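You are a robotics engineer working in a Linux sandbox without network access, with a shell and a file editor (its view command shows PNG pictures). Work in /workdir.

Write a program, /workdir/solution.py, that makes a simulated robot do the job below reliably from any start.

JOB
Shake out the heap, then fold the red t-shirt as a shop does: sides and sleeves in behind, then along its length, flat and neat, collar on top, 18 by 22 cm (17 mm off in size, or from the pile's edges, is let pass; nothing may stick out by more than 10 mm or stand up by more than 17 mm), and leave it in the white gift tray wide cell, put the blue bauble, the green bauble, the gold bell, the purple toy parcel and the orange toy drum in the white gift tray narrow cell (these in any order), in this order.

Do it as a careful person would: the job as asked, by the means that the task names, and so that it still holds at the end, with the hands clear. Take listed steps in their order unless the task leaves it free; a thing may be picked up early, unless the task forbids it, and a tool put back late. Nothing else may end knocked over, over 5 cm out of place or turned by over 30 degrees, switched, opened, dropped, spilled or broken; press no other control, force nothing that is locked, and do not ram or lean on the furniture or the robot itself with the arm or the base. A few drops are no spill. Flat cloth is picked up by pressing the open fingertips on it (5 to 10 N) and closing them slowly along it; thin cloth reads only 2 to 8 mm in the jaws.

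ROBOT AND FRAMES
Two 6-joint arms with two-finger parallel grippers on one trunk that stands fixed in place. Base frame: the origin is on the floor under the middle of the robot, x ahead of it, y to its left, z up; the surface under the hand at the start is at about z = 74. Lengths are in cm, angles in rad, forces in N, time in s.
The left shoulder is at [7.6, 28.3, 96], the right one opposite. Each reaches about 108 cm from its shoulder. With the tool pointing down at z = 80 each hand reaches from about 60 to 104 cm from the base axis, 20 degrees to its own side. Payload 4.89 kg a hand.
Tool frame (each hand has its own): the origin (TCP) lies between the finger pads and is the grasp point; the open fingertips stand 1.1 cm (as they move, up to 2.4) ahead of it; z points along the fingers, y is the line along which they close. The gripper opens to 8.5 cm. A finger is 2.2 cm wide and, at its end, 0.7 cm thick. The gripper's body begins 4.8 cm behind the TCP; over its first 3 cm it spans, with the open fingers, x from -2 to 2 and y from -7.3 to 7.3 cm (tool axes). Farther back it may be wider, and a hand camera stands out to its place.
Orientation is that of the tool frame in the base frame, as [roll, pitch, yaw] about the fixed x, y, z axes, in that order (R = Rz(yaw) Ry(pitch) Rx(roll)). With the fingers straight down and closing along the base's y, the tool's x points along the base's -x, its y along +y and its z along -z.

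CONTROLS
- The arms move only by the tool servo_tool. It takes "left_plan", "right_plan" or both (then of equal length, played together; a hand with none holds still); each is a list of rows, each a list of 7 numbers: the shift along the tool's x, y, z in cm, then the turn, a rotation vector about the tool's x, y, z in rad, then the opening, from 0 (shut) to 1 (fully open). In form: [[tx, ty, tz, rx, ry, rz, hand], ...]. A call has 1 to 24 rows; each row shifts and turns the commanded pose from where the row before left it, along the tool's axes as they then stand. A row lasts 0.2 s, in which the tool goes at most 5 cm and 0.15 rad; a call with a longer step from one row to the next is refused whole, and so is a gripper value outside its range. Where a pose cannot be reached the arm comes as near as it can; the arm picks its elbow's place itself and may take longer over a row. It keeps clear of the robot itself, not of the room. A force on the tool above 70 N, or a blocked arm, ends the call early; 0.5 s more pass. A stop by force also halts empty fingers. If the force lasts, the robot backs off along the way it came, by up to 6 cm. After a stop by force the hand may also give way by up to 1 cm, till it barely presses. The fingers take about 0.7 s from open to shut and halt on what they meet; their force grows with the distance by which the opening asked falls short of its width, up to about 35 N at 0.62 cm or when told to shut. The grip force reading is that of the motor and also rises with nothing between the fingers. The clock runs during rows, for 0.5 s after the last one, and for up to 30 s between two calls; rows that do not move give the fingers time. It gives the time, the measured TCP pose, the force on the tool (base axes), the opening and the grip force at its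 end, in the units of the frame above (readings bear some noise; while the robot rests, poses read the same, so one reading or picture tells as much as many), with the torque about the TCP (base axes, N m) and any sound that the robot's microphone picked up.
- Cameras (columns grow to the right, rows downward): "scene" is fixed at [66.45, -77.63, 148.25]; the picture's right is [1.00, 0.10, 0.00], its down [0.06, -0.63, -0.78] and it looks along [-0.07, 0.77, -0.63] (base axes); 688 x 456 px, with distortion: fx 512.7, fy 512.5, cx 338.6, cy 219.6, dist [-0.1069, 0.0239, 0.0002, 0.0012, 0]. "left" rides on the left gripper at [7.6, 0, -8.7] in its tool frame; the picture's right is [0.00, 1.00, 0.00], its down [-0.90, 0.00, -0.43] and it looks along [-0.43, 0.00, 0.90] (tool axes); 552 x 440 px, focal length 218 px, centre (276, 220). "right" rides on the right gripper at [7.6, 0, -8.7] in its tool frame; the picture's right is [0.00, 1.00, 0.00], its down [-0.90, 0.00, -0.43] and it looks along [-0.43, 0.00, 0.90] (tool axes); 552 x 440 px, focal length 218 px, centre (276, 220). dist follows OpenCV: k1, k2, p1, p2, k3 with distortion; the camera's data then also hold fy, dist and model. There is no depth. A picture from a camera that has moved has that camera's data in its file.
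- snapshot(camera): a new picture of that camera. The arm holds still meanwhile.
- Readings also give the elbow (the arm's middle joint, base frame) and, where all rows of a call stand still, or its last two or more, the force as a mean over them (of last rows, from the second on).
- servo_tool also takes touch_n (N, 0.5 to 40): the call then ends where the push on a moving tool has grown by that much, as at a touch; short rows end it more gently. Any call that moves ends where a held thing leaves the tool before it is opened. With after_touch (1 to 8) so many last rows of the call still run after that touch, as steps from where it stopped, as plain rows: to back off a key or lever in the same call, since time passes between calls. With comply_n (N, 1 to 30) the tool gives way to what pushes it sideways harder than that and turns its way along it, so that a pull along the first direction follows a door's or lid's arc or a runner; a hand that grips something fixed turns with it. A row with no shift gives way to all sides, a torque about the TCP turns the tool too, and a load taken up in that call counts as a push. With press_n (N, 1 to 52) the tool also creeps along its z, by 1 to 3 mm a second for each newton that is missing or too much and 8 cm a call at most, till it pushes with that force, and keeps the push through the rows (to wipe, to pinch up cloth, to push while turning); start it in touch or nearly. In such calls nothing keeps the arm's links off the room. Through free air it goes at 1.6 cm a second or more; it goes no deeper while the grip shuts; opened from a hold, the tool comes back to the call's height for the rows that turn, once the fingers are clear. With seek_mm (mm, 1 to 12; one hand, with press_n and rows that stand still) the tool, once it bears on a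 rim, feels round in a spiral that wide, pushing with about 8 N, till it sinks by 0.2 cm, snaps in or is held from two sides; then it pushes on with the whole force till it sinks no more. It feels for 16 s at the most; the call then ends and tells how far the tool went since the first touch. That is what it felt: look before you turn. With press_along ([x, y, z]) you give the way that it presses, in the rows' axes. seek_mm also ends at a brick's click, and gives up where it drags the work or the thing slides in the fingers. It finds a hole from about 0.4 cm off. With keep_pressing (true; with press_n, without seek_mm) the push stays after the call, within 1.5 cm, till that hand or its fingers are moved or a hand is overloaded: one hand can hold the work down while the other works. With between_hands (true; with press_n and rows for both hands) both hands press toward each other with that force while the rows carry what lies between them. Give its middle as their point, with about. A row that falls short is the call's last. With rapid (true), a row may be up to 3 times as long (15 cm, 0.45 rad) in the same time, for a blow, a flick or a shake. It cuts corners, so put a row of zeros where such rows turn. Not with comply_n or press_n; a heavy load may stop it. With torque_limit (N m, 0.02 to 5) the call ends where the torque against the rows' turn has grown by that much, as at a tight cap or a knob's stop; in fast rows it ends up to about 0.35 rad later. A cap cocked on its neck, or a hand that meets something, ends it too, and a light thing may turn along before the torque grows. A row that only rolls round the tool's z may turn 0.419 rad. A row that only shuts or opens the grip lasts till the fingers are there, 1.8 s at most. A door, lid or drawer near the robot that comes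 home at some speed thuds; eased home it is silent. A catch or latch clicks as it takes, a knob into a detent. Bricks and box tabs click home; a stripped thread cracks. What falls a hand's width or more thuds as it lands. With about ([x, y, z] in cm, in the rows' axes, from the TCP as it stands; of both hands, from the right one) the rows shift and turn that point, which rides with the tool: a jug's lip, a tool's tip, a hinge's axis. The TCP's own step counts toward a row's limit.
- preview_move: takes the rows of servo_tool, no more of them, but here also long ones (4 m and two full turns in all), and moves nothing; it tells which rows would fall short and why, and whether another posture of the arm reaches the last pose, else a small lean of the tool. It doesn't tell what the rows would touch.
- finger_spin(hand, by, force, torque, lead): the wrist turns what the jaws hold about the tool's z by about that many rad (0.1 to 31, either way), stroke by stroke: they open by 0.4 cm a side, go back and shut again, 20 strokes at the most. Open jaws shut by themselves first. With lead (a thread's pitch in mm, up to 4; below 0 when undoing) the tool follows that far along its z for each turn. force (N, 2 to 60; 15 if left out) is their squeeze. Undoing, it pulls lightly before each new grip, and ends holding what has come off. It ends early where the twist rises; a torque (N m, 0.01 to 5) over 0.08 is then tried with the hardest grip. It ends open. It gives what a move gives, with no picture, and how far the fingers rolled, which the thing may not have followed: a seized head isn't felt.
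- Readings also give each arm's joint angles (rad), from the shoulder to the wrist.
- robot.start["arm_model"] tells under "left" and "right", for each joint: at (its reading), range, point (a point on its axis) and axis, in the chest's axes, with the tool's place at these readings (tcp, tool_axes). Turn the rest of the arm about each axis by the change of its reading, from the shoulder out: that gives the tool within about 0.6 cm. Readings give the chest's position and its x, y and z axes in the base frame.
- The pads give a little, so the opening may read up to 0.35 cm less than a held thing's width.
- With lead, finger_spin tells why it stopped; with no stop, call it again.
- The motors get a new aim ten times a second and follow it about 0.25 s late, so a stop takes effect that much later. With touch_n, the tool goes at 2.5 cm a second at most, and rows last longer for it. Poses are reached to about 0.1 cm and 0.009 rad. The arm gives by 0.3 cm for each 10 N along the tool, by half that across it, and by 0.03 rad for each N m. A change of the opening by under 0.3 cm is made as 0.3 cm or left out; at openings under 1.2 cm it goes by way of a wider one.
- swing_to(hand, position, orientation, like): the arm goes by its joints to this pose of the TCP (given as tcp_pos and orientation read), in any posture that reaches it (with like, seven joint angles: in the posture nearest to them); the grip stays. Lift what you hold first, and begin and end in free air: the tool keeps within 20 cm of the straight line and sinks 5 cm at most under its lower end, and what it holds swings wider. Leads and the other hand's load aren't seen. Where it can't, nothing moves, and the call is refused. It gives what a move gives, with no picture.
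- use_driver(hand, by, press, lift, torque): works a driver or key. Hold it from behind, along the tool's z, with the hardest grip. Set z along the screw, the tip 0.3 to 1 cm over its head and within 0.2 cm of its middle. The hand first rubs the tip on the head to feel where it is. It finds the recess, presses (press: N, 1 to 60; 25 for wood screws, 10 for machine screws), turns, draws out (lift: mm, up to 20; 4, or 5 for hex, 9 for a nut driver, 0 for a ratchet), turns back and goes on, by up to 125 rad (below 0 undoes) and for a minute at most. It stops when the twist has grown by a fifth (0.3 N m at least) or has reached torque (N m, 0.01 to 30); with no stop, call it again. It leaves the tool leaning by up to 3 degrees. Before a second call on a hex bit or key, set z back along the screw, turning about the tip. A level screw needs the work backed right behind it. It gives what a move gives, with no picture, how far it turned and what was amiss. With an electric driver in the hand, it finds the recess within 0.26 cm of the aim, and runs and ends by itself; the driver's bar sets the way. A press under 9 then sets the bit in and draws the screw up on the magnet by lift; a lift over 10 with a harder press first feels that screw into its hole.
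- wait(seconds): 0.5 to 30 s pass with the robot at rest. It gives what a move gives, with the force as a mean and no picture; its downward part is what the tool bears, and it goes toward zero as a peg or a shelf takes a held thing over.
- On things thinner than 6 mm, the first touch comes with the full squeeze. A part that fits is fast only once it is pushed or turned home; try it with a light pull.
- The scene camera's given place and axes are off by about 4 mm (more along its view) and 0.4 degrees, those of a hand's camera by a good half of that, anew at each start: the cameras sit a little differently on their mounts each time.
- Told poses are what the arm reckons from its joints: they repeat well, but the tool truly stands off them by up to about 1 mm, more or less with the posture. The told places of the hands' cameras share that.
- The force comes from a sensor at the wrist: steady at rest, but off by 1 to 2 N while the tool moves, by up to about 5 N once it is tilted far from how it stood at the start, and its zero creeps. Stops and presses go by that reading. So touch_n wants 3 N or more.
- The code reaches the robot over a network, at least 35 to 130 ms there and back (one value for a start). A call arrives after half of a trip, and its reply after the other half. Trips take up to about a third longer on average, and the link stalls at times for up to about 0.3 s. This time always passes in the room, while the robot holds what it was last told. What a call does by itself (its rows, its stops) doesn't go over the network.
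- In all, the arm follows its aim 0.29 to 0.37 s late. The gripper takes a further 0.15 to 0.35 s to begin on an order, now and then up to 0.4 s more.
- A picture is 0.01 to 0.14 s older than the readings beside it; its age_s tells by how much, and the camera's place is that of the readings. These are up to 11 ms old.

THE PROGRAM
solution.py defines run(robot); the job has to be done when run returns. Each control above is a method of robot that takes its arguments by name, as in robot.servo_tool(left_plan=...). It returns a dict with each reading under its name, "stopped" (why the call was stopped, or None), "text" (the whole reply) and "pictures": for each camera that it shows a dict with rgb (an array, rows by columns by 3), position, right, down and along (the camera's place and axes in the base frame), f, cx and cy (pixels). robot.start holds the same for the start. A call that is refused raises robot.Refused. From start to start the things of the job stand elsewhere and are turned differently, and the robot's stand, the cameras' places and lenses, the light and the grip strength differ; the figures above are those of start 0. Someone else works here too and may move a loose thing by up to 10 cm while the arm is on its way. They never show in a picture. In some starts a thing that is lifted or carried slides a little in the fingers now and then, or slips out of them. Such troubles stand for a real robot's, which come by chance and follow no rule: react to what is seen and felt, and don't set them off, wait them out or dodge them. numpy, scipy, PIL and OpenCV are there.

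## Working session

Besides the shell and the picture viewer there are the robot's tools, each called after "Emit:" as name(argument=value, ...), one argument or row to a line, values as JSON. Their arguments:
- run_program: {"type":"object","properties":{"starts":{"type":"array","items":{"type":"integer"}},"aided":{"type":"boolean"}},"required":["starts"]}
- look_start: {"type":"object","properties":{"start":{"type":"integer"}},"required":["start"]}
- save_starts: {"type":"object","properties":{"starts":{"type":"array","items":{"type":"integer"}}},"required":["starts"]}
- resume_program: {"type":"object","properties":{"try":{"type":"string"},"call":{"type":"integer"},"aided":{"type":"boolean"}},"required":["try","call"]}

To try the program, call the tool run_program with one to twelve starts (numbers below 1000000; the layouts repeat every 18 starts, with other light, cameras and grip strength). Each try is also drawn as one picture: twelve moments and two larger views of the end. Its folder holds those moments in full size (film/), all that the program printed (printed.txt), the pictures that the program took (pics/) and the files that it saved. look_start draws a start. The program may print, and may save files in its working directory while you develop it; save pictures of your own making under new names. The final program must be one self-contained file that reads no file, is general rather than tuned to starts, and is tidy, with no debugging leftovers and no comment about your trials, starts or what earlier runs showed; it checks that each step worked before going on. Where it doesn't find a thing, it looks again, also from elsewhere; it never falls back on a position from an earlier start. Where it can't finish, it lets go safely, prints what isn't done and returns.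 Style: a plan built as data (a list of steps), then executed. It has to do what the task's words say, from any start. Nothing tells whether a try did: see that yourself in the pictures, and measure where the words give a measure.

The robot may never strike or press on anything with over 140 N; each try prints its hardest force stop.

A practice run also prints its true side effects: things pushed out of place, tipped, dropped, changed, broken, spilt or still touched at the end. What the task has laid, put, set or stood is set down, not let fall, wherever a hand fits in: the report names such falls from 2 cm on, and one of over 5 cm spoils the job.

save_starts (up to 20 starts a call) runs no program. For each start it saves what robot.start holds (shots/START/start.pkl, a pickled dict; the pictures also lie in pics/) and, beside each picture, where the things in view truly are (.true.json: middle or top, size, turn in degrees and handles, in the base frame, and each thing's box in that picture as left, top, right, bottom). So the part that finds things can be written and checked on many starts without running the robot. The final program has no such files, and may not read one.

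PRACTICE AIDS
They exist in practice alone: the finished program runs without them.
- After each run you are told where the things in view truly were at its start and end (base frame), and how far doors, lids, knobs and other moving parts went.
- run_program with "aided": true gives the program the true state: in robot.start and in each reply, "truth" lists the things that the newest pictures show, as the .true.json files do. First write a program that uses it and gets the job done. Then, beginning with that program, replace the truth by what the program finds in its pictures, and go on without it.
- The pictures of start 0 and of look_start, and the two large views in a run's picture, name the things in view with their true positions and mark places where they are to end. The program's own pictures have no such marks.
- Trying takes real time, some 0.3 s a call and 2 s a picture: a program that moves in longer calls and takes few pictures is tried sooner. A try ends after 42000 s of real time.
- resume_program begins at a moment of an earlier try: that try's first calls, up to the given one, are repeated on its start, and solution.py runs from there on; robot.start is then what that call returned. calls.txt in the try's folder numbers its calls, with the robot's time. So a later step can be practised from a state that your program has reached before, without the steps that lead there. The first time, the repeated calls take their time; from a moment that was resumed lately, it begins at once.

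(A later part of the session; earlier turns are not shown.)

View /workdir/pics/all_right0.png

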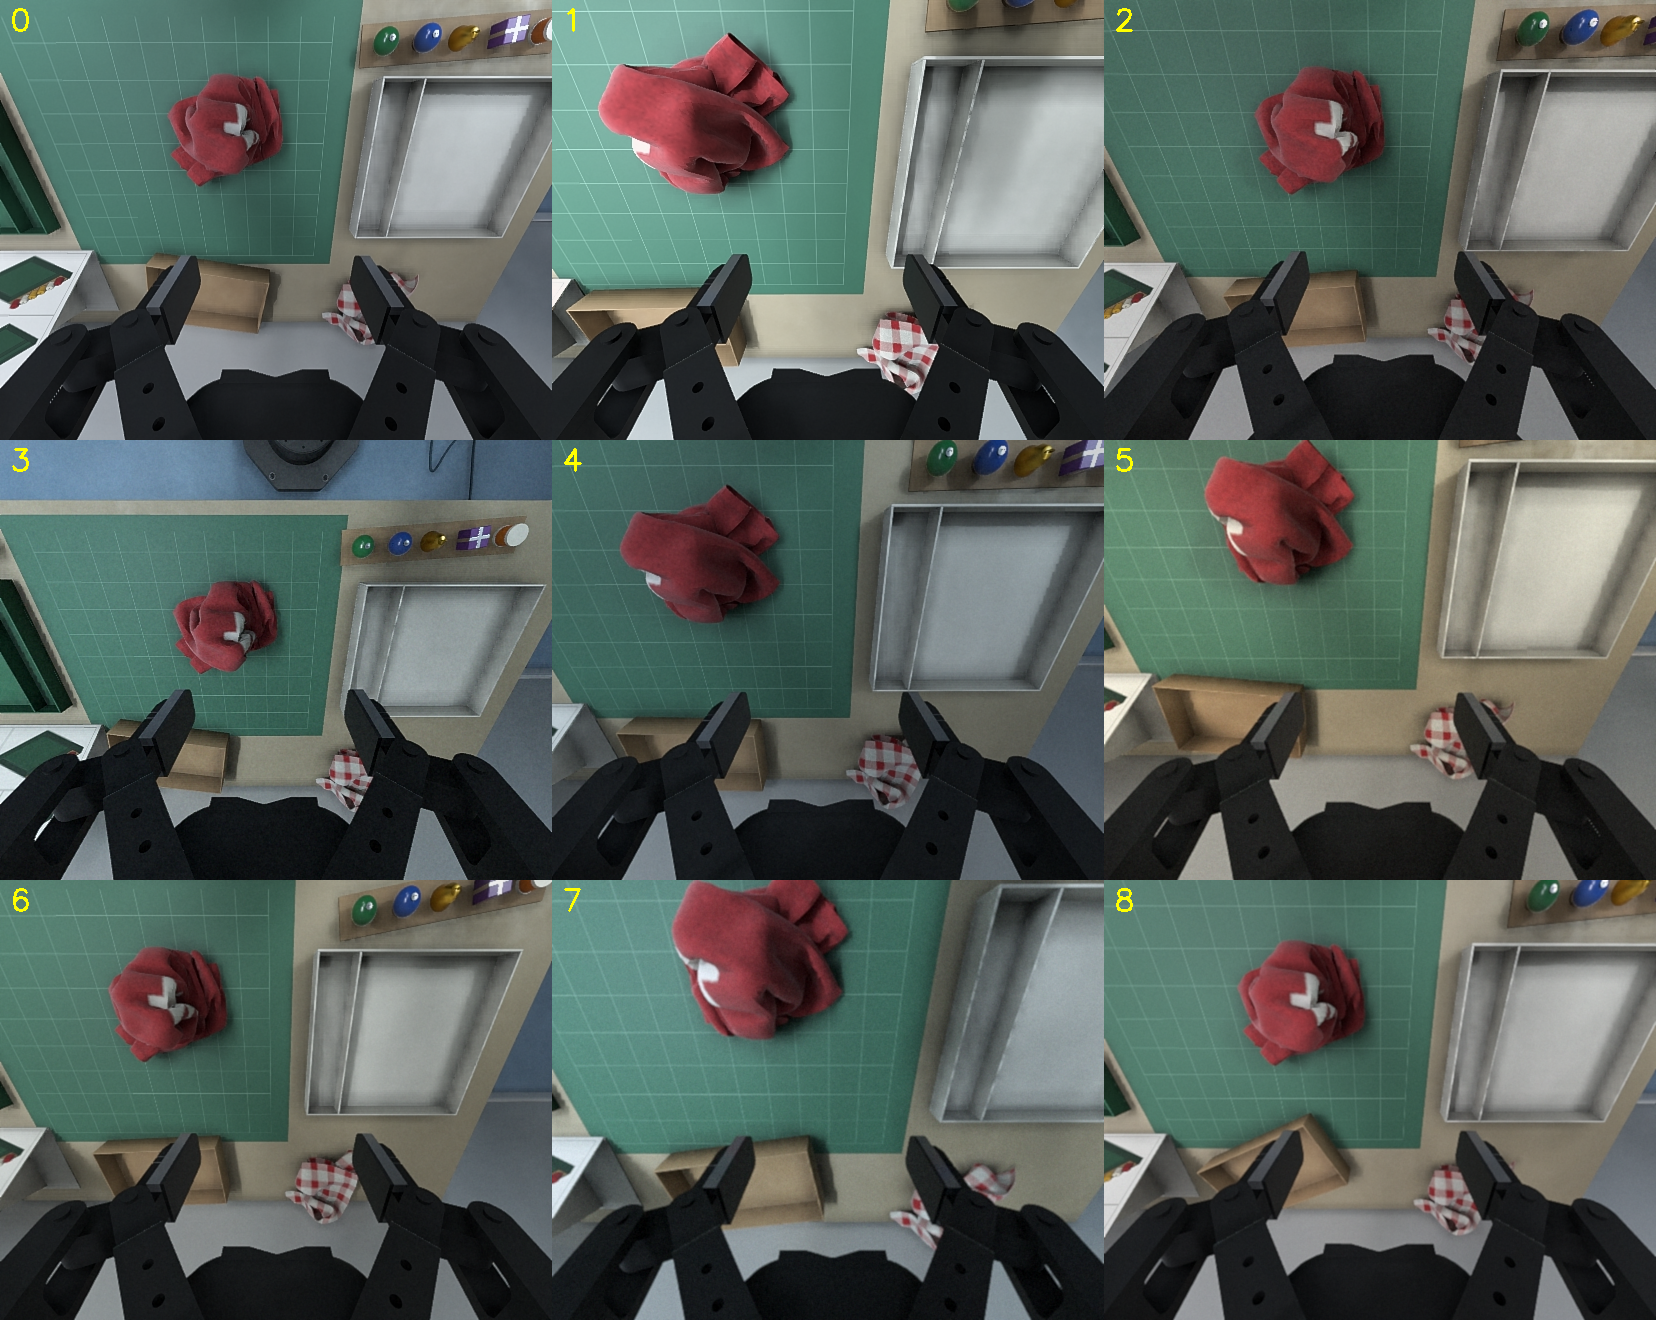

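```bash
cd /workdir; python3 -c "
import json,pickle
for i in range(18):
    T={}
    for c in ['scene','right','left']:
        for t in json.load(open(f'shots/{i}/pics/000_{c}.true.json'))['things']: T[t['name']]=t
    d=pickle.load(open(f'shots/{i}/start.pkl','rb'))
    s=T['red t-shirt']
    g=lambda n,k: T.get(n,{}).get(k)
    print(i,'shirt',s['centre'],s['own_corners'][0],s['neck'],'tray',g('white gift tray','centre'),g('white gift tray','yaw'),'card',g('trimmings card','centre'),g('trimmings card','yaw'),'parcel',g('purple toy parcel','yaw'),'towel',g('checked tea towel','centre'))
    print('      L',d['left_tcp_pos'],'R',d['right_tcp_pos'], 'cam',d['pictures']['scene']['position'], d['pictures']['right']['f'], d['pictures']['scene']['model'], d['pictures']['scene']['rgb'].shape, list(d['pictures']['right']))
"
```

```text
0 shirt [50.0, -19.2, 77.6] [43.8, -19.6, 74.1] [56.6, -20.7, 75.0] tray [56.0, 20.5, 76.0] -90.0 card [36.7, 17.4, 74.4] -86.0 parcel -80.0 towel [89.7, 12.1, 76.9]
      L [59.19, 34.56, 97.62] R [54.92, -10.91, 108.08] cam [ 66.45 -77.63 148.25] 218.4 radial (456, 688, 3) ['position', 'right', 'down', 'along', 'f', 'cx', 'cy', 'age_s', 'rgb']
1 shirt [49.0, -25.9, 77.6] [55.2, -25.4, 74.1] [42.4, -24.4, 75.0] tray [56.0, 15.5, 76.0] -90.0 card [35.3, 16.1, 74.4] -87.0 parcel -81.0 towel [89.7, 7.1, 76.9]
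      L [62.29, 35.21, 100.83] R [55.2, -9.97, 97.87] cam [   2.86 -110.99  156.15] 218.4 radial (456, 688, 3) ['position', 'right', 'down', 'along', 'f', 'cx', 'cy', 'age_s', 'rgb']
2 shirt [50.0, -19.2, 77.6] [43.8, -19.6, 74.1] [56.6, -20.7, 75.0] tray [56.0, 20.5, 76.0] -90.0 card [37.2, 21.1, 74.4] -88.0 parcel -82.0 towel None
      L [52.35, 47.99, 101.88] R [55.07, -10.32, 102.8] cam [ 76.55  59.65 170.06] 218.4 radial (456, 688, 3) ['position', 'right', 'down', 'along', 'f', 'cx', 'cy', 'age_s', 'rgb']
3 shirt [60.0, -19.2, 77.6] [53.8, -19.6, 74.1] [66.6, -20.7, 75.0] tray [66.0, 20.5, 76.0] -90.0 card [45.4, 16.3, 74.4] -86.0 parcel -80.0 towel None
      L [64.5, 36.62, 108.1] R [55.08, -10.38, 107.63] cam [ 89.07 -55.92 166.11] 218.4 radial (456, 688, 3) ['position', 'right', 'down', 'along', 'f', 'cx', 'cy', 'age_s', 'rgb']
4 shirt [49.0, -25.9, 77.6] [55.2, -25.4, 74.1] [42.4, -24.4, 75.0] tray [56.0, 15.5, 76.0] -90.0 card [36.8, 18.3, 74.4] -89.0 parcel -83.0 towel None
      L [61.52, 40.16, 107.55] R [55.49, -7.99, 102.36] cam [ 20.03 -75.02 150.97] 218.4 radial (456, 688, 3) ['position', 'right', 'down', 'along', 'f', 'cx', 'cy', 'age_s', 'rgb']
5 shirt [44.0, -20.9, 77.6] [50.2, -20.4, 74.1] [37.4, -19.4, 75.0] tray [51.0, 20.5, 76.0] -90.0 card [30.4, 19.6, 74.4] -84.0 parcel -78.0 towel [84.7, 12.1, 76.9]
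      L [44.08, 40.05, 107.03] R [55.72, -6.15, 105.33] cam [ 55.11 -82.34 142.94] 218.4 radial (456, 688, 3) ['position', 'right', 'down', 'along', 'f', 'cx', 'cy', 'age_s', 'rgb']
6 shirt [50.0, -24.2, 77.6] [43.8, -24.6, 74.1] [56.6, -25.7, 75.0] tray [56.0, 15.5, 76.0] -90.0 card None None parcel -75.0 towel None
      L [65.51, 45.2, 101.83] R [55.65, -5.83, 107.99] cam [ 24.76 -79.05 150.33] 218.4 radial (456, 688, 3) ['position', 'right', 'down', 'along', 'f', 'cx', 'cy', 'age_s', 'rgb']
7 shirt [44.0, -20.9, 77.6] [50.2, -20.4, 74.1] [37.4, -19.4, 75.0] tray [51.0, 20.5, 76.0] -90.0 card [31.4, 15.7, 74.4] -93.0 parcel -87.0 towel [84.7, 12.1, 76.9]
      L [52.38, 32.98, 99.07] R [54.8, -12.03, 98.66] cam [ -4.88 -95.22 168.35] 218.4 radial (456, 688, 3) ['position', 'right', 'down', 'along', 'f', 'cx', 'cy', 'age_s', 'rgb']
8 shirt [50.0, -19.2, 77.6] [43.8, -19.6, 74.1] [56.6, -20.7, 75.0] tray [56.0, 20.5, 76.0] -90.0 card None None parcel -79.0 towel None
      L [50.72, 55.32, 105.01] R [55.55, -7.15, 104.99] cam [ 81.52  57.56 174.39] 218.4 radial (456, 688, 3) ['position', 'right', 'down', 'along', 'f', 'cx', 'cy', 'age_s', 'rgb']
9 shirt [49.0, -20.8, 77.6] [55.2, -20.4, 74.1] [42.4, -19.3, 75.0] tray [56.0, 20.5, 76.0] -90.0 card [37.0, 19.5, 74.4] -88.0 parcel -82.0 towel [89.7, 12.1, 76.9]
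      L [54.41, 46.53, 98.5] R [55.96, -3.51, 98.11] cam [ 13.43  50.12 171.25] 218.4 radial (456, 688, 3) ['position', 'right', 'down', 'along', 'f', 'cx', 'cy', 'age_s', 'rgb']
10 shirt [50.0, -14.2, 77.6] [43.8, -14.6, 74.1] [56.6, -15.7, 75.0] tray [56.0, 25.5, 76.0] -90.0 card [36.1, 22.5, 74.4] -93.0 parcel -87.0 towel None
      L [61.54, 45.32, 107.68] R [55.94, -3.04, 100.25] cam [ 31.3  -68.12 152.17] 218.4 radial (456, 688, 3) ['position', 'right', 'down', 'along', 'f', 'cx', 'cy', 'age_s', 'rgb']
11 shirt [44.0, -35.8, 77.6] [50.2, -35.4, 74.1] [37.4, -34.3, 75.0] tray [51.0, 5.5, 76.0] -90.0 card [31.6, 2.2, 74.4] -94.0 parcel -88.0 towel [84.7, -2.9, 76.9]
      L [66.46, 14.67, 98.47] R [62.62, -41.09, 103.14] cam [  4.78 -81.32 149.97] 218.4 radial (456, 688, 3) ['position', 'right', 'down', 'along', 'f', 'cx', 'cy', 'age_s', 'rgb']
12 shirt [59.0, -20.9, 77.6] [65.2, -20.4, 74.1] [52.4, -19.4, 75.0] tray [66.0, 20.5, 76.0] -90.0 card [46.5, 17.7, 74.4] -92.0 parcel -86.0 towel None
      L [64.53, 37.37, 107.04] R [53.8, -15.86, 103.64] cam [ 91.65 -69.34 151.74] 218.4 radial (456, 688, 3) ['position', 'right', 'down', 'along', 'f', 'cx', 'cy', 'age_s', 'rgb']
13 shirt [59.0, -35.9, 77.6] [65.2, -35.4, 74.1] [52.4, -34.4, 75.0] tray [66.0, 5.5, 76.0] -90.0 card [47.5, 9.2, 74.4] -91.0 parcel -85.0 towel None
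      L [58.56, 29.39, 103.56] R [54.24, -27.52, 102.68] cam [ 95.89  64.79 149.96] 218.4 radial (456, 688, 3) ['position', 'right', 'down', 'along', 'f', 'cx', 'cy', 'age_s', 'rgb']
14 shirt [55.0, -24.2, 77.6] [48.8, -24.6, 74.1] [61.6, -25.7, 75.0] tray [61.0, 15.5, 76.0] -90.0 card [40.8, 19.4, 74.4] -95.0 parcel -89.0 towel None
      L [52.08, 43.16, 98.51] R [59.51, -13.54, 105.7] cam [  6.87  47.88 166.15] 218.4 radial (456, 688, 3) ['position', 'right', 'down', 'along', 'f', 'cx', 'cy', 'age_s', 'rgb']
15 shirt [44.0, -35.8, 77.6] [50.2, -35.4, 74.1] [37.4, -34.3, 75.0] tray [51.0, 5.5, 76.0] -90.0 card [30.7, 3.5, 74.4] -95.0 parcel -89.0 towel [84.7, -2.9, 76.9]
      L [61.37, 16.19, 101.65] R [56.57, -30.48, 107.68] cam [ 33.39 -92.15 149.72] 218.4 radial (456, 688, 3) ['position', 'right', 'down', 'along', 'f', 'cx', 'cy', 'age_s', 'rgb']
16 shirt [49.0, -30.9, 77.6] [55.2, -30.4, 74.1] [42.4, -29.4, 75.0] tray [56.0, 10.5, 76.0] -90.0 card [37.3, 17.5, 74.4] -90.0 parcel -84.0 towel [89.7, 2.1, 76.9]
      L [55.47, 36.52, 99.69] R [61.9, -19.65, 99.3] cam [  27.61 -115.3   166.12] 218.4 radial (456, 688, 3) ['position', 'right', 'down', 'along', 'f', 'cx', 'cy', 'age_s', 'rgb']
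17 shirt [60.0, -29.2, 77.6] [53.8, -29.6, 74.1] [66.6, -30.7, 75.0] tray [66.0, 10.5, 76.0] -90.0 card [46.2, 7.7, 74.4] -94.0 parcel -88.0 towel None
      L [70.86, 31.12, 100.89] R [53.03, -18.12, 103.6] cam [ 25.2   74.5  139.44] 218.4 radial (456, 688, 3) ['position', 'right', 'down', 'along', 'f', 'cx', 'cy', 'age_s', 'rgb']
```

```bash
cd /workdir; which gcc g++ cc clang tcc; python3 --version; python3 -c "
import pkgutil; print([m.name for m in pkgutil.iter_modules() if not m.name.startswith('_')][-400:])" | tr ',' '\n' | grep -iE "numba|torch|sklearn|skimage|matplotlib|mujoco|jax|shapely|trimesh|cython|cffi"
mkdir -p dev; cat > dev/base.py <<'EOF'
import time
import numpy as np
import cv2
from scipy.spatial.transform import Rotation as Rot

HANDS = ("left", "right")
DOWN = np.diag([-1.0, 1.0, -1.0])


def rz(a):
    return Rot.from_rotvec([0, 0, a]).as_matrix()


def tool(yaw=0.0, pitch=0.0, roll=0.0):
    """fingers down; pitch>0 swings the fingertips toward the tool's -x (away from the camera side)"""
    return rz(yaw) @ DOWN @ Rot.from_rotvec([0, -pitch, 0]).as_matrix() @ Rot.from_rotvec([roll, 0, 0]).as_matrix()


class Rig:
    def __init__(self, robot):
        self.robot = robot
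        self.last = robot.start
        self.grip = {h: min(1.0, max(0.0, self.last[h + "_opening"] / 8.5)) for h in HANDS}
        for h in HANDS:
            if self.last[h + "_grip_force"] > 5 and self.grip[h] < 0.2:
                self.grip[h] = 0.0

    def pos(self, h):
        return np.array(self.last[h + "_tcp_pos"], float)

    def rot(self, h):
        return Rot.from_euler("xyz", self.last[h + "_orientation"]).as_matrix()

    def rows(self, ways, step=5.0, turn=0.14):
        n = len(next(iter(ways.values())))
        cur = {h: (self.pos(h), self.rot(h), self.grip[h]) for h in ways}
        out = {h: [] for h in ways}
        for i in range(n):
            goal = {}
            k = 1
            for h in ways:
                p, R, g = (list(ways[h][i]) + [None, None])[:3]
                p0, R0, g0 = cur[h]
                goal[h] = (p0 if p is None else np.array(p, float), R0 if R is None else R, g0 if g is None else g)
                k = max(k, int(np.ceil(np.linalg.norm(goal[h][0] - p0) / (step * 0.98))),
                        int(np.ceil(Rot.from_matrix(R0.T @ goal[h][1]).magnitude() / turn)))
            for h in ways:
                p0, R0, g0 = cur[h]
                p, R, g = goal[h]
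                w = Rot.from_matrix(R0.T @ R).as_rotvec() / k
                dR = Rot.from_rotvec(w).as_matrix()
                for j in range(k):
                    out[h].append([*(R0.T @ (p - p0) / k), *w, g0 + (g - g0) * (j + 1) / k])
                    R0 = R0 @ dR
                cur[h] = goal[h]
        return out

    def play(self, rows, **kw):
        n = len(next(iter(rows.values())))
        for i in range(0, n, 24):
            plan = {h + "_plan": [[float(v) for v in r[:6]] + [float(min(1, max(0, r[6])))] for r in rows[h][i:i + 24]] for h in rows}
            self.last = self.robot.servo_tool(**plan, **kw)
            for h in rows:
                self.grip[h] = plan[h + "_plan"][-1][6]
            if self.last["stopped"]:
                print("stopped:", self.last["stopped"])
                break
        return self.last

    def move(self, step=5.0, turn=0.14, opts=None, **ways):
        ways = {h: (w if isinstance(w, list) else [w]) for h, w in ways.items()}
        return self.play(self.rows(ways, step, turn), **(opts or {}))

    def fingers(self, n=1, opts=None, **goal):
        rows = {h: [[0] * 6 + [self.grip[h] + (g - self.grip[h]) * (j + 1) / n] for j in range(n)] for h, g in goal.items()}
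        return self.play(rows, **(opts or {}))

    def snap(self, cam):
        r = self.robot.snapshot(camera=cam)
        self.last = {**self.last, **r}
        return r["pictures"][cam]

    def say(self, tag):
        r = self.last
        print(tag, "t=%.1f real=%.0f" % (r["clock"], time.time() - T0), *["%s p=%s F=%s o=%.2f g=%.1f |" % (h[0], r[h + "_tcp_pos"], r[h + "_contact_force"], r[h + "_opening"], r[h + "_grip_force"]) for h in HANDS])
        for t in r.get("truth", []) or []:
            if t["name"] == "red t-shirt":
                print("    truth", {k: v for k, v in t.items() if k not in ("name", "box")})

T0 = time.time()
EOF
cat > dev/e1.py <<'EOF'
def run(robot):
    g = Rig(robot)
    print([k for k in robot.start], dir(robot))
    r = g.move(right=((50, -19, 105), tool(0, -0.44)))
    print(r["text"], list(r), list(r["pictures"]))
    g.say("a")
    g.snap("right")
    g.say("b")
    g.move(right=((50, -19, 95), tool(0), 0.6), left=((55, 30, 110), tool(0)))
    g.move(right=((50, -19, 82), tool(0), 0.6), step=2.5)
    g.say("c")
    g.fingers(right=0)
    g.say("d")
    g.snap("right")
    g.move(right=((50, -19, 130), tool(0)))
    g.say("e")
    g.snap("scene")
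    g.move(left=((55, 25, 105), tool(-np.pi/2, 1.13)))
    g.say("f")
    g.snap("left")
    g.snap("right")
    g.say("g")
EOF
cat dev/base.py dev/e1.py > solution.py
```

```text
Python 3.13.15
 'mujoco'
which: no gcc in (/usr/local/sbin:/usr/local/bin:/usr/sbin:/usr/bin:/sbin:/bin)
which: no g++ in (/usr/local/sbin:/usr/local/bin:/usr/sbin:/usr/bin:/sbin:/bin)
which: no cc in (/usr/local/sbin:/usr/local/bin:/usr/sbin:/usr/bin:/sbin:/bin)
which: no clang in (/usr/local/sbin:/usr/local/bin:/usr/sbin:/usr/bin:/sbin:/bin)
which: no tcc in (/usr/local/sbin:/usr/local/bin:/usr/sbin:/usr/bin:/sbin:/bin)
```

Emit:
run_program(
  starts=[0],
  aided=true,
)

```text
start 0: the program ran to its end; ended at 14 s after 11 calls; force stops 0; side effects: gift tee is still touched; picture: runs/002_start0/film.png
truly, at the start (base frame, cm): white gift tray wide cell top [56.0, 23.6, 74.4], turned -90.0 degrees; red t-shirt middle [50.0, -19.2, 77.6], its own corners (two of the hem, then the upper outer ends) [[43.8, -19.6, 74.1], [49.0, -19.1, 74.1], [53.7, -28.8, 74.1], [45.5, -12.3, 74.1]], the middle of its top edge [56.6, -20.7, 75.0], 18% lying open; blue bauble middle [37.0, 11.4, 76.5], turned -86.0 degrees; white gift tray narrow cell top [56.0, 8.6, 74.4], turned -90.0 degrees; green bauble middle [37.4, 5.4, 76.5], turned -86.0 degrees; gold bell middle [36.7, 17.4, 75.9], turned -86.0 degrees; purple toy parcel middle [36.3, 23.4, 75.8], turned -80.0 degrees; orange toy drum middle [35.9, 29.4, 75.7], turned -86.0 degrees; white gift tray middle [56.0, 20.5, 76.0], turned -90.0 degrees; trimmings card middle [36.7, 17.4, 74.4], turned -86.0 degrees; checked tea towel middle [89.7, 12.1, 76.9], its own corners [[81.0, 22.6, 76.1], [88.7, 21.5, 74.1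], [95.7, 1.6, 74.2], [83.9, 17.1, 80.3]], 16% lying open
truly, at the end (base frame, cm): white gift tray wide cell top [56.0, 23.6, 74.4], turned -90.0 degrees; red t-shirt middle [49.4, -18.6, 116.0], its own corners (two of the hem, then the upper outer ends) [[46.2, -21.8, 108.3], [47.6, -19.3, 115.5], [59.6, -18.5, 105.6], [42.1, -18.6, 101.9]], the middle of its top edge [50.7, -15.8, 105.6], 13% lying open; blue bauble middle [37.0, 11.4, 76.5], turned -86.0 degrees; white gift tray narrow cell top [56.0, 8.6, 74.4], turned -90.0 degrees; green bauble middle [37.4, 5.4, 76.5], turned -86.0 degrees; gold bell middle [36.7, 17.4, 75.9], turned -86.0 degrees; purple toy parcel middle [36.3, 23.4, 75.8], turned -80.0 degrees; orange toy drum middle [35.9, 29.4, 75.7], turned -86.0 degrees; white gift tray middle [56.0, 20.5, 76.0], turned -90.0 degrees; trimmings card middle [36.7, 17.4, 74.4], turned -86.0 degrees
, -29.7, 74.8], [59.2, -24.9, 77.1], [52.9, -10.1, 74.2], [41.7, -13.5, 75.1]], 'top_z': 86.2, 'own_corners': [[43.8, -19.6, 74.1], [49.0, -19.1, 74.1], [53.7, -28.8, 74.1], [45.5, -12.3, 74.1]], 'lies_open': 0.18, 'neck': [56.6, -20.7, 75.0]}
c t=5.0 real=10 l p=[54.95, 30.06, 109.98] F=[0.2, -0.9, -1.0] o=8.51 g=0.0 | r p=[50.08, -18.99, 81.94] F=[0.0, -0.6, 0.7] o=5.12 g=0.0 |
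    truth {'centre': [49.9, -19.1, 76.8], 'corners': [[47.2, -29.6, 74.6], [59.1, -24.8, 77.0], [52.8, -10.1, 74.2], [41.6, -13.5, 74.7]], 'top_z': 82.7, 'own_corners': [[43.8, -19.6, 74.1], [49.0, -19.2, 74.1], [53.7, -28.8, 74.1], [45.5, -12.3, 74.1]], 'lies_open': 0.18, 'neck': [56.6, -20.7, 75.0]}
d t=7.5 real=36 l p=[54.94, 30.06, 109.99] F=[0.1, -0.5, -0.7] o=8.51 g=0.0 | r p=[50.07, -19.01, 82.0] F=[-0.2, -0.4, 0.6] o=0.51 g=34.8 |
    truth {'centre': [50.0, -18.9, 76.8], 'corners': [[47.7, -29.3, 75.2], [59.2, -24.7, 77.1], [52.9, -10.1, 74.2], [41.6, -13.5, 74.7]], 'top_z': 82.7, 'own_corners': [[43.8, -19.6, 74.1], [49.0, -19.2, 74.1], [53.6, -28.8, 74.1], [45.5, -12.3, 74.1]], 'lies_open': 0.18, 'neck': [56.7, -20.7, 75.0]}
e t=10.2 real=63 l p=[54.95, 30.05, 109.98] F=[0.0, -1.3, -0.4] o=8.51 g=0.1 | r p=[49.85, -18.93, 129.93] F=[-0.1, 0.5, -1.0] o=0.51 g=35.4 |
    truth {'centre': [49.3, -18.6, 116.0], 'corners': [[59.2, -21.5, 114.8], [60.2, -17.4, 106.3], [43.0, -11.2, 104.3], [42.3, -23.8, 109.7]], 'top_z': 129.8, 'own_corners': [[45.9, -21.8, 108.3], [47.4, -19.3, 115.5], [59.2, -18.3, 105.6], [41.7, -18.6, 101.9]], 'lies_open': 0.13, 'neck': [50.3, -15.8, 105.6]}
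f t=13.8 real=96 l p=[55.08, 24.97, 105.02] F=[1.2, -1.0, -1.0] o=8.51 g=0.2 | r p=[49.89, -18.92, 129.94] F=[-0.3, 0.2, -0.9] o=0.51 g=34.7 |
    truth {'centre': [49.5, -18.5, 116.0], 'corners': [[59.6, -21.4, 115.0], [60.5, -17.5, 106.3], [43.5, -10.9, 104.3], [42.4, -23.5, 109.6]], 'top_z': 129.8, 'own_corners': [[46.2, -21.7, 108.3], [47.6, -19.3, 115.5], [59.5, -18.5, 105.6], [42.2, -18.3, 101.9]], 'lies_open': 0.13, 'neck': [50.8, -15.8, 105.6]}
g t=13.8 real=98 l p=[55.08, 24.97, 105.02] F=[1.2, -1.0, -1.0] o=8.51 g=0.2 | r p=[49.89, -18.92, 129.94] F=[-0.3, 0.2, -0.9] o=0.51 g=34.7 |
    truth {'centre': [49.4, -18.6, 116.0], 'corners': [[59.6, -21.4, 115.0], [60.5, -17.5, 106.3], [43.4, -11.1, 104.2], [42.5, -23.7, 109.6]], 'top_z': 129.8, 'own_corners': [[46.2, -21.8, 108.3], [47.6, -19.3, 115.5], [59.6, -18.5, 105.6], [42.1, -18.6, 101.9]], 'lies_open': 0.13, 'neck': [50.7, -15.8, 105.6]}
```

View /workdir/runs/002_start0/film.png

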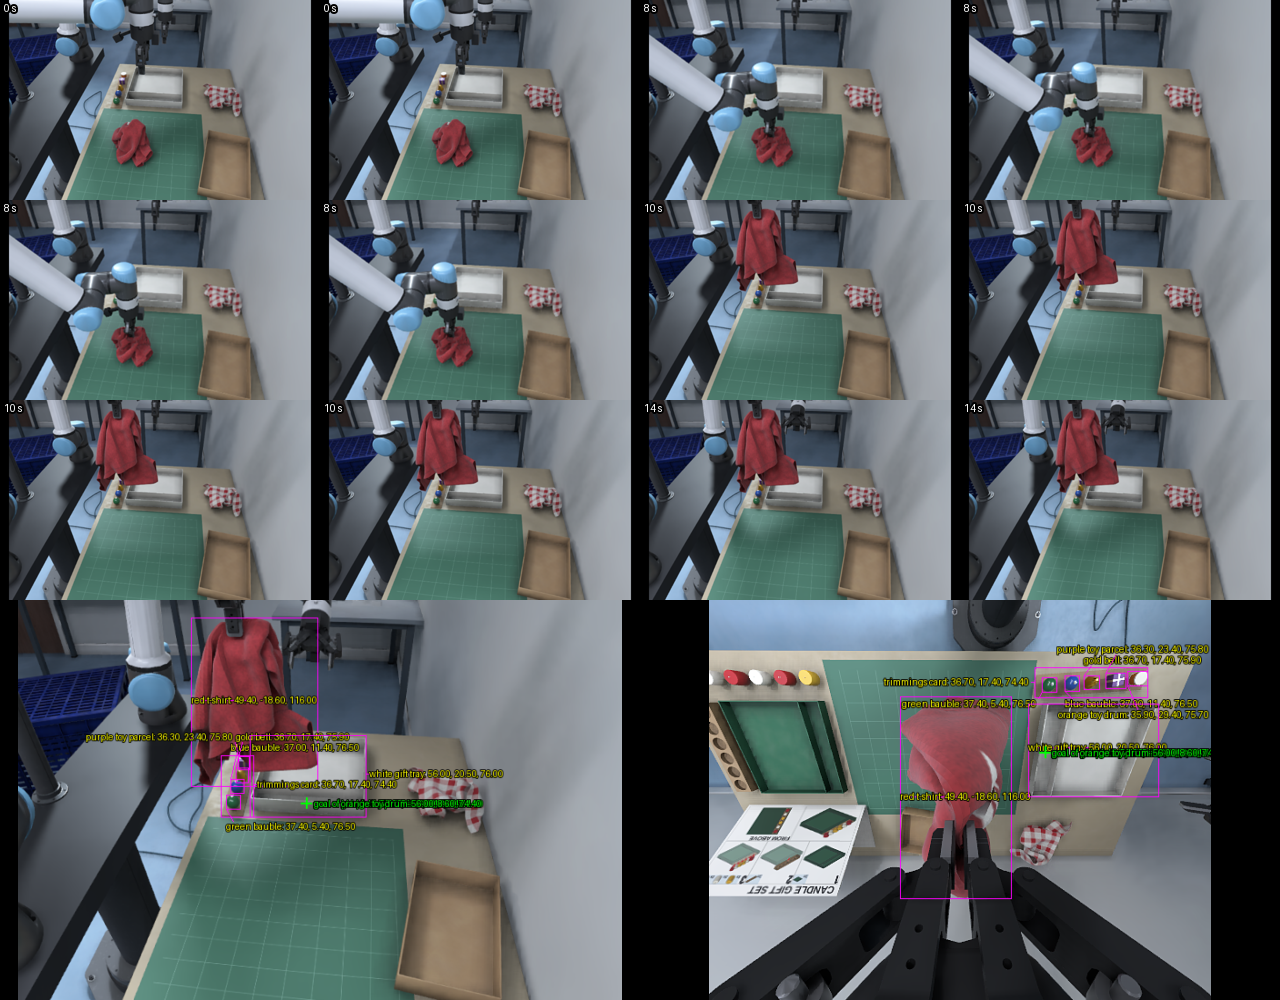

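```bash
cd /workdir; cat > dev/mont.py <<'EOF'
import sys,cv2,numpy as np,os
def mont(files,out='pics/m.png',cols=3,scale=1.0):
    ims=[]
    for f in files:
        im=cv2.imread(f) if isinstance(f,str) else f
        if scale!=1: im=cv2.resize(im,None,fx=scale,fy=scale,interpolation=cv2.INTER_AREA if scale<1 else cv2.INTER_CUBIC)
        if isinstance(f,str): im=cv2.putText(im.copy(),'/'.join(f.split('/')[-3:]).replace('/pics','').replace('.png',''),(4,14),0,0.45,(0,255,255),1)
        ims.append(im)
    H=max(i.shape[0] for i in ims);W=max(i.shape[1] for i in ims)
    cols=min(cols,len(ims)); rows=-(-len(ims)//cols)
    M=np.zeros((rows*H,cols*W,3),np.uint8)
    for k,i in enumerate(ims): M[k//cols*H:k//cols*H+i.shape[0],k%cols*W:k%cols*W+i.shape[1]]=i
    cv2.imwrite(out,M)
if __name__=='__main__':
    mont(sys.argv[3:],cols=int(sys.argv[1]),scale=float(sys.argv[2]))
EOF
python3 dev/mont.py 2 1.4 runs/002_start0/pics/002_right.png runs/002_start0/pics/011_left.png
```

```text
(no output)
```

View /workdir/pics/m.png

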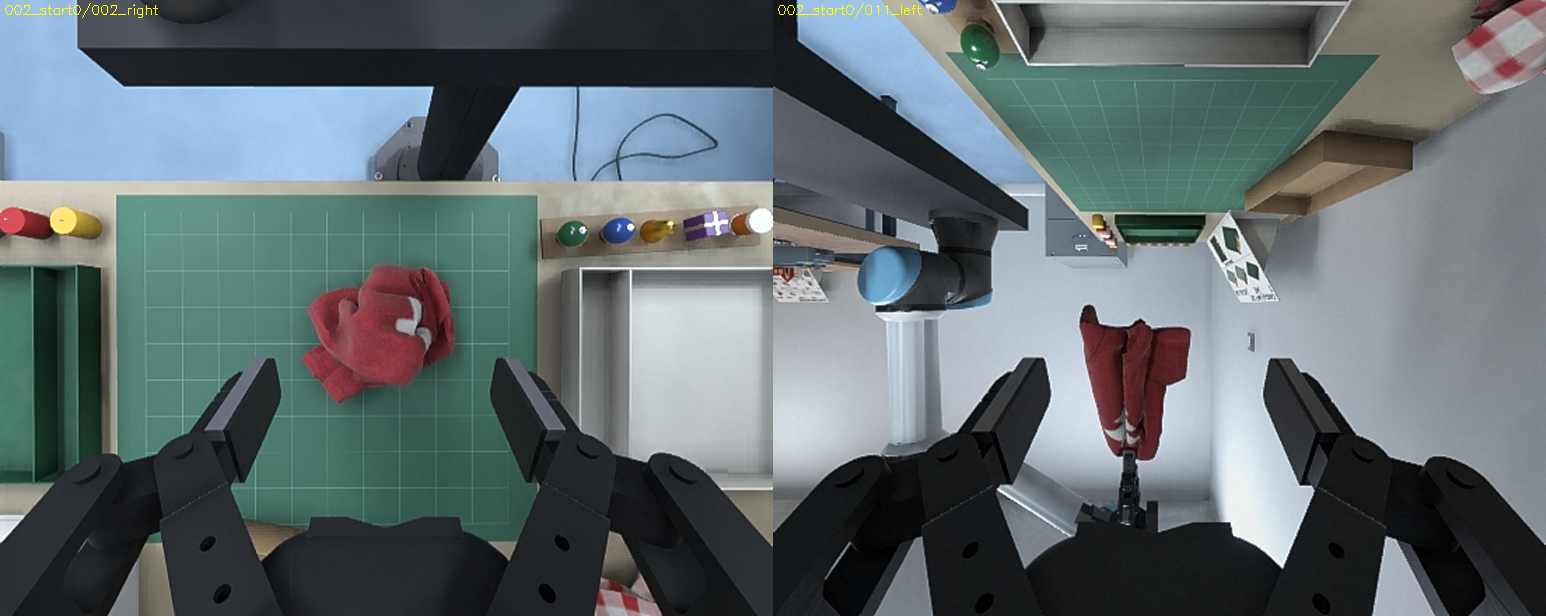

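```bash
cd /workdir; cat > dev/e2.py <<'EOF'
def shirt(g):
    return [t for t in g.last["truth"] if t["name"] == "red t-shirt"][0]

def pinch(g, h, xy, yaw, width=4.0):
    R = tool(yaw)
    g.move(**{h: [((*xy, 88), R, width / 8.5), ((*xy, 77.2), R)]})
    g.say("above")
    g.move(**{h: ((*xy, 75.5), R)}, step=0.5, opts=dict(touch_n=5))
    g.say("touch")
    print(g.last["stopped"])
    g.fingers(n=8, opts=dict(press_n=7), **{h: 0})
    g.say("shut")

def run(robot):
    g = Rig(robot)
    s = shirt(g)
    c = np.array(s["centre"][:2])
    p = np.array(s["own_corners"][2][:2])
    u = (p - c) / np.linalg.norm(p - c)
    p = p - 1.0 * u
    yaw = (np.arctan2(u[1], u[0]) + np.pi / 2) % np.pi - np.pi / 2
    pinch(g, "right", p, yaw)
    g.snap("right")
    g.move(right=[((*p, 90),), ((c[0]+5, c[1], 142), tool(0))], left=[(None,), ((55, 25, 110), tool(-np.pi/2, 1.13))])
    g.snap("scene")
    g.snap("left")
    g.say("hang")
EOF
cat dev/base.py dev/e2.py > solution.py
```

```text
(no output)
```

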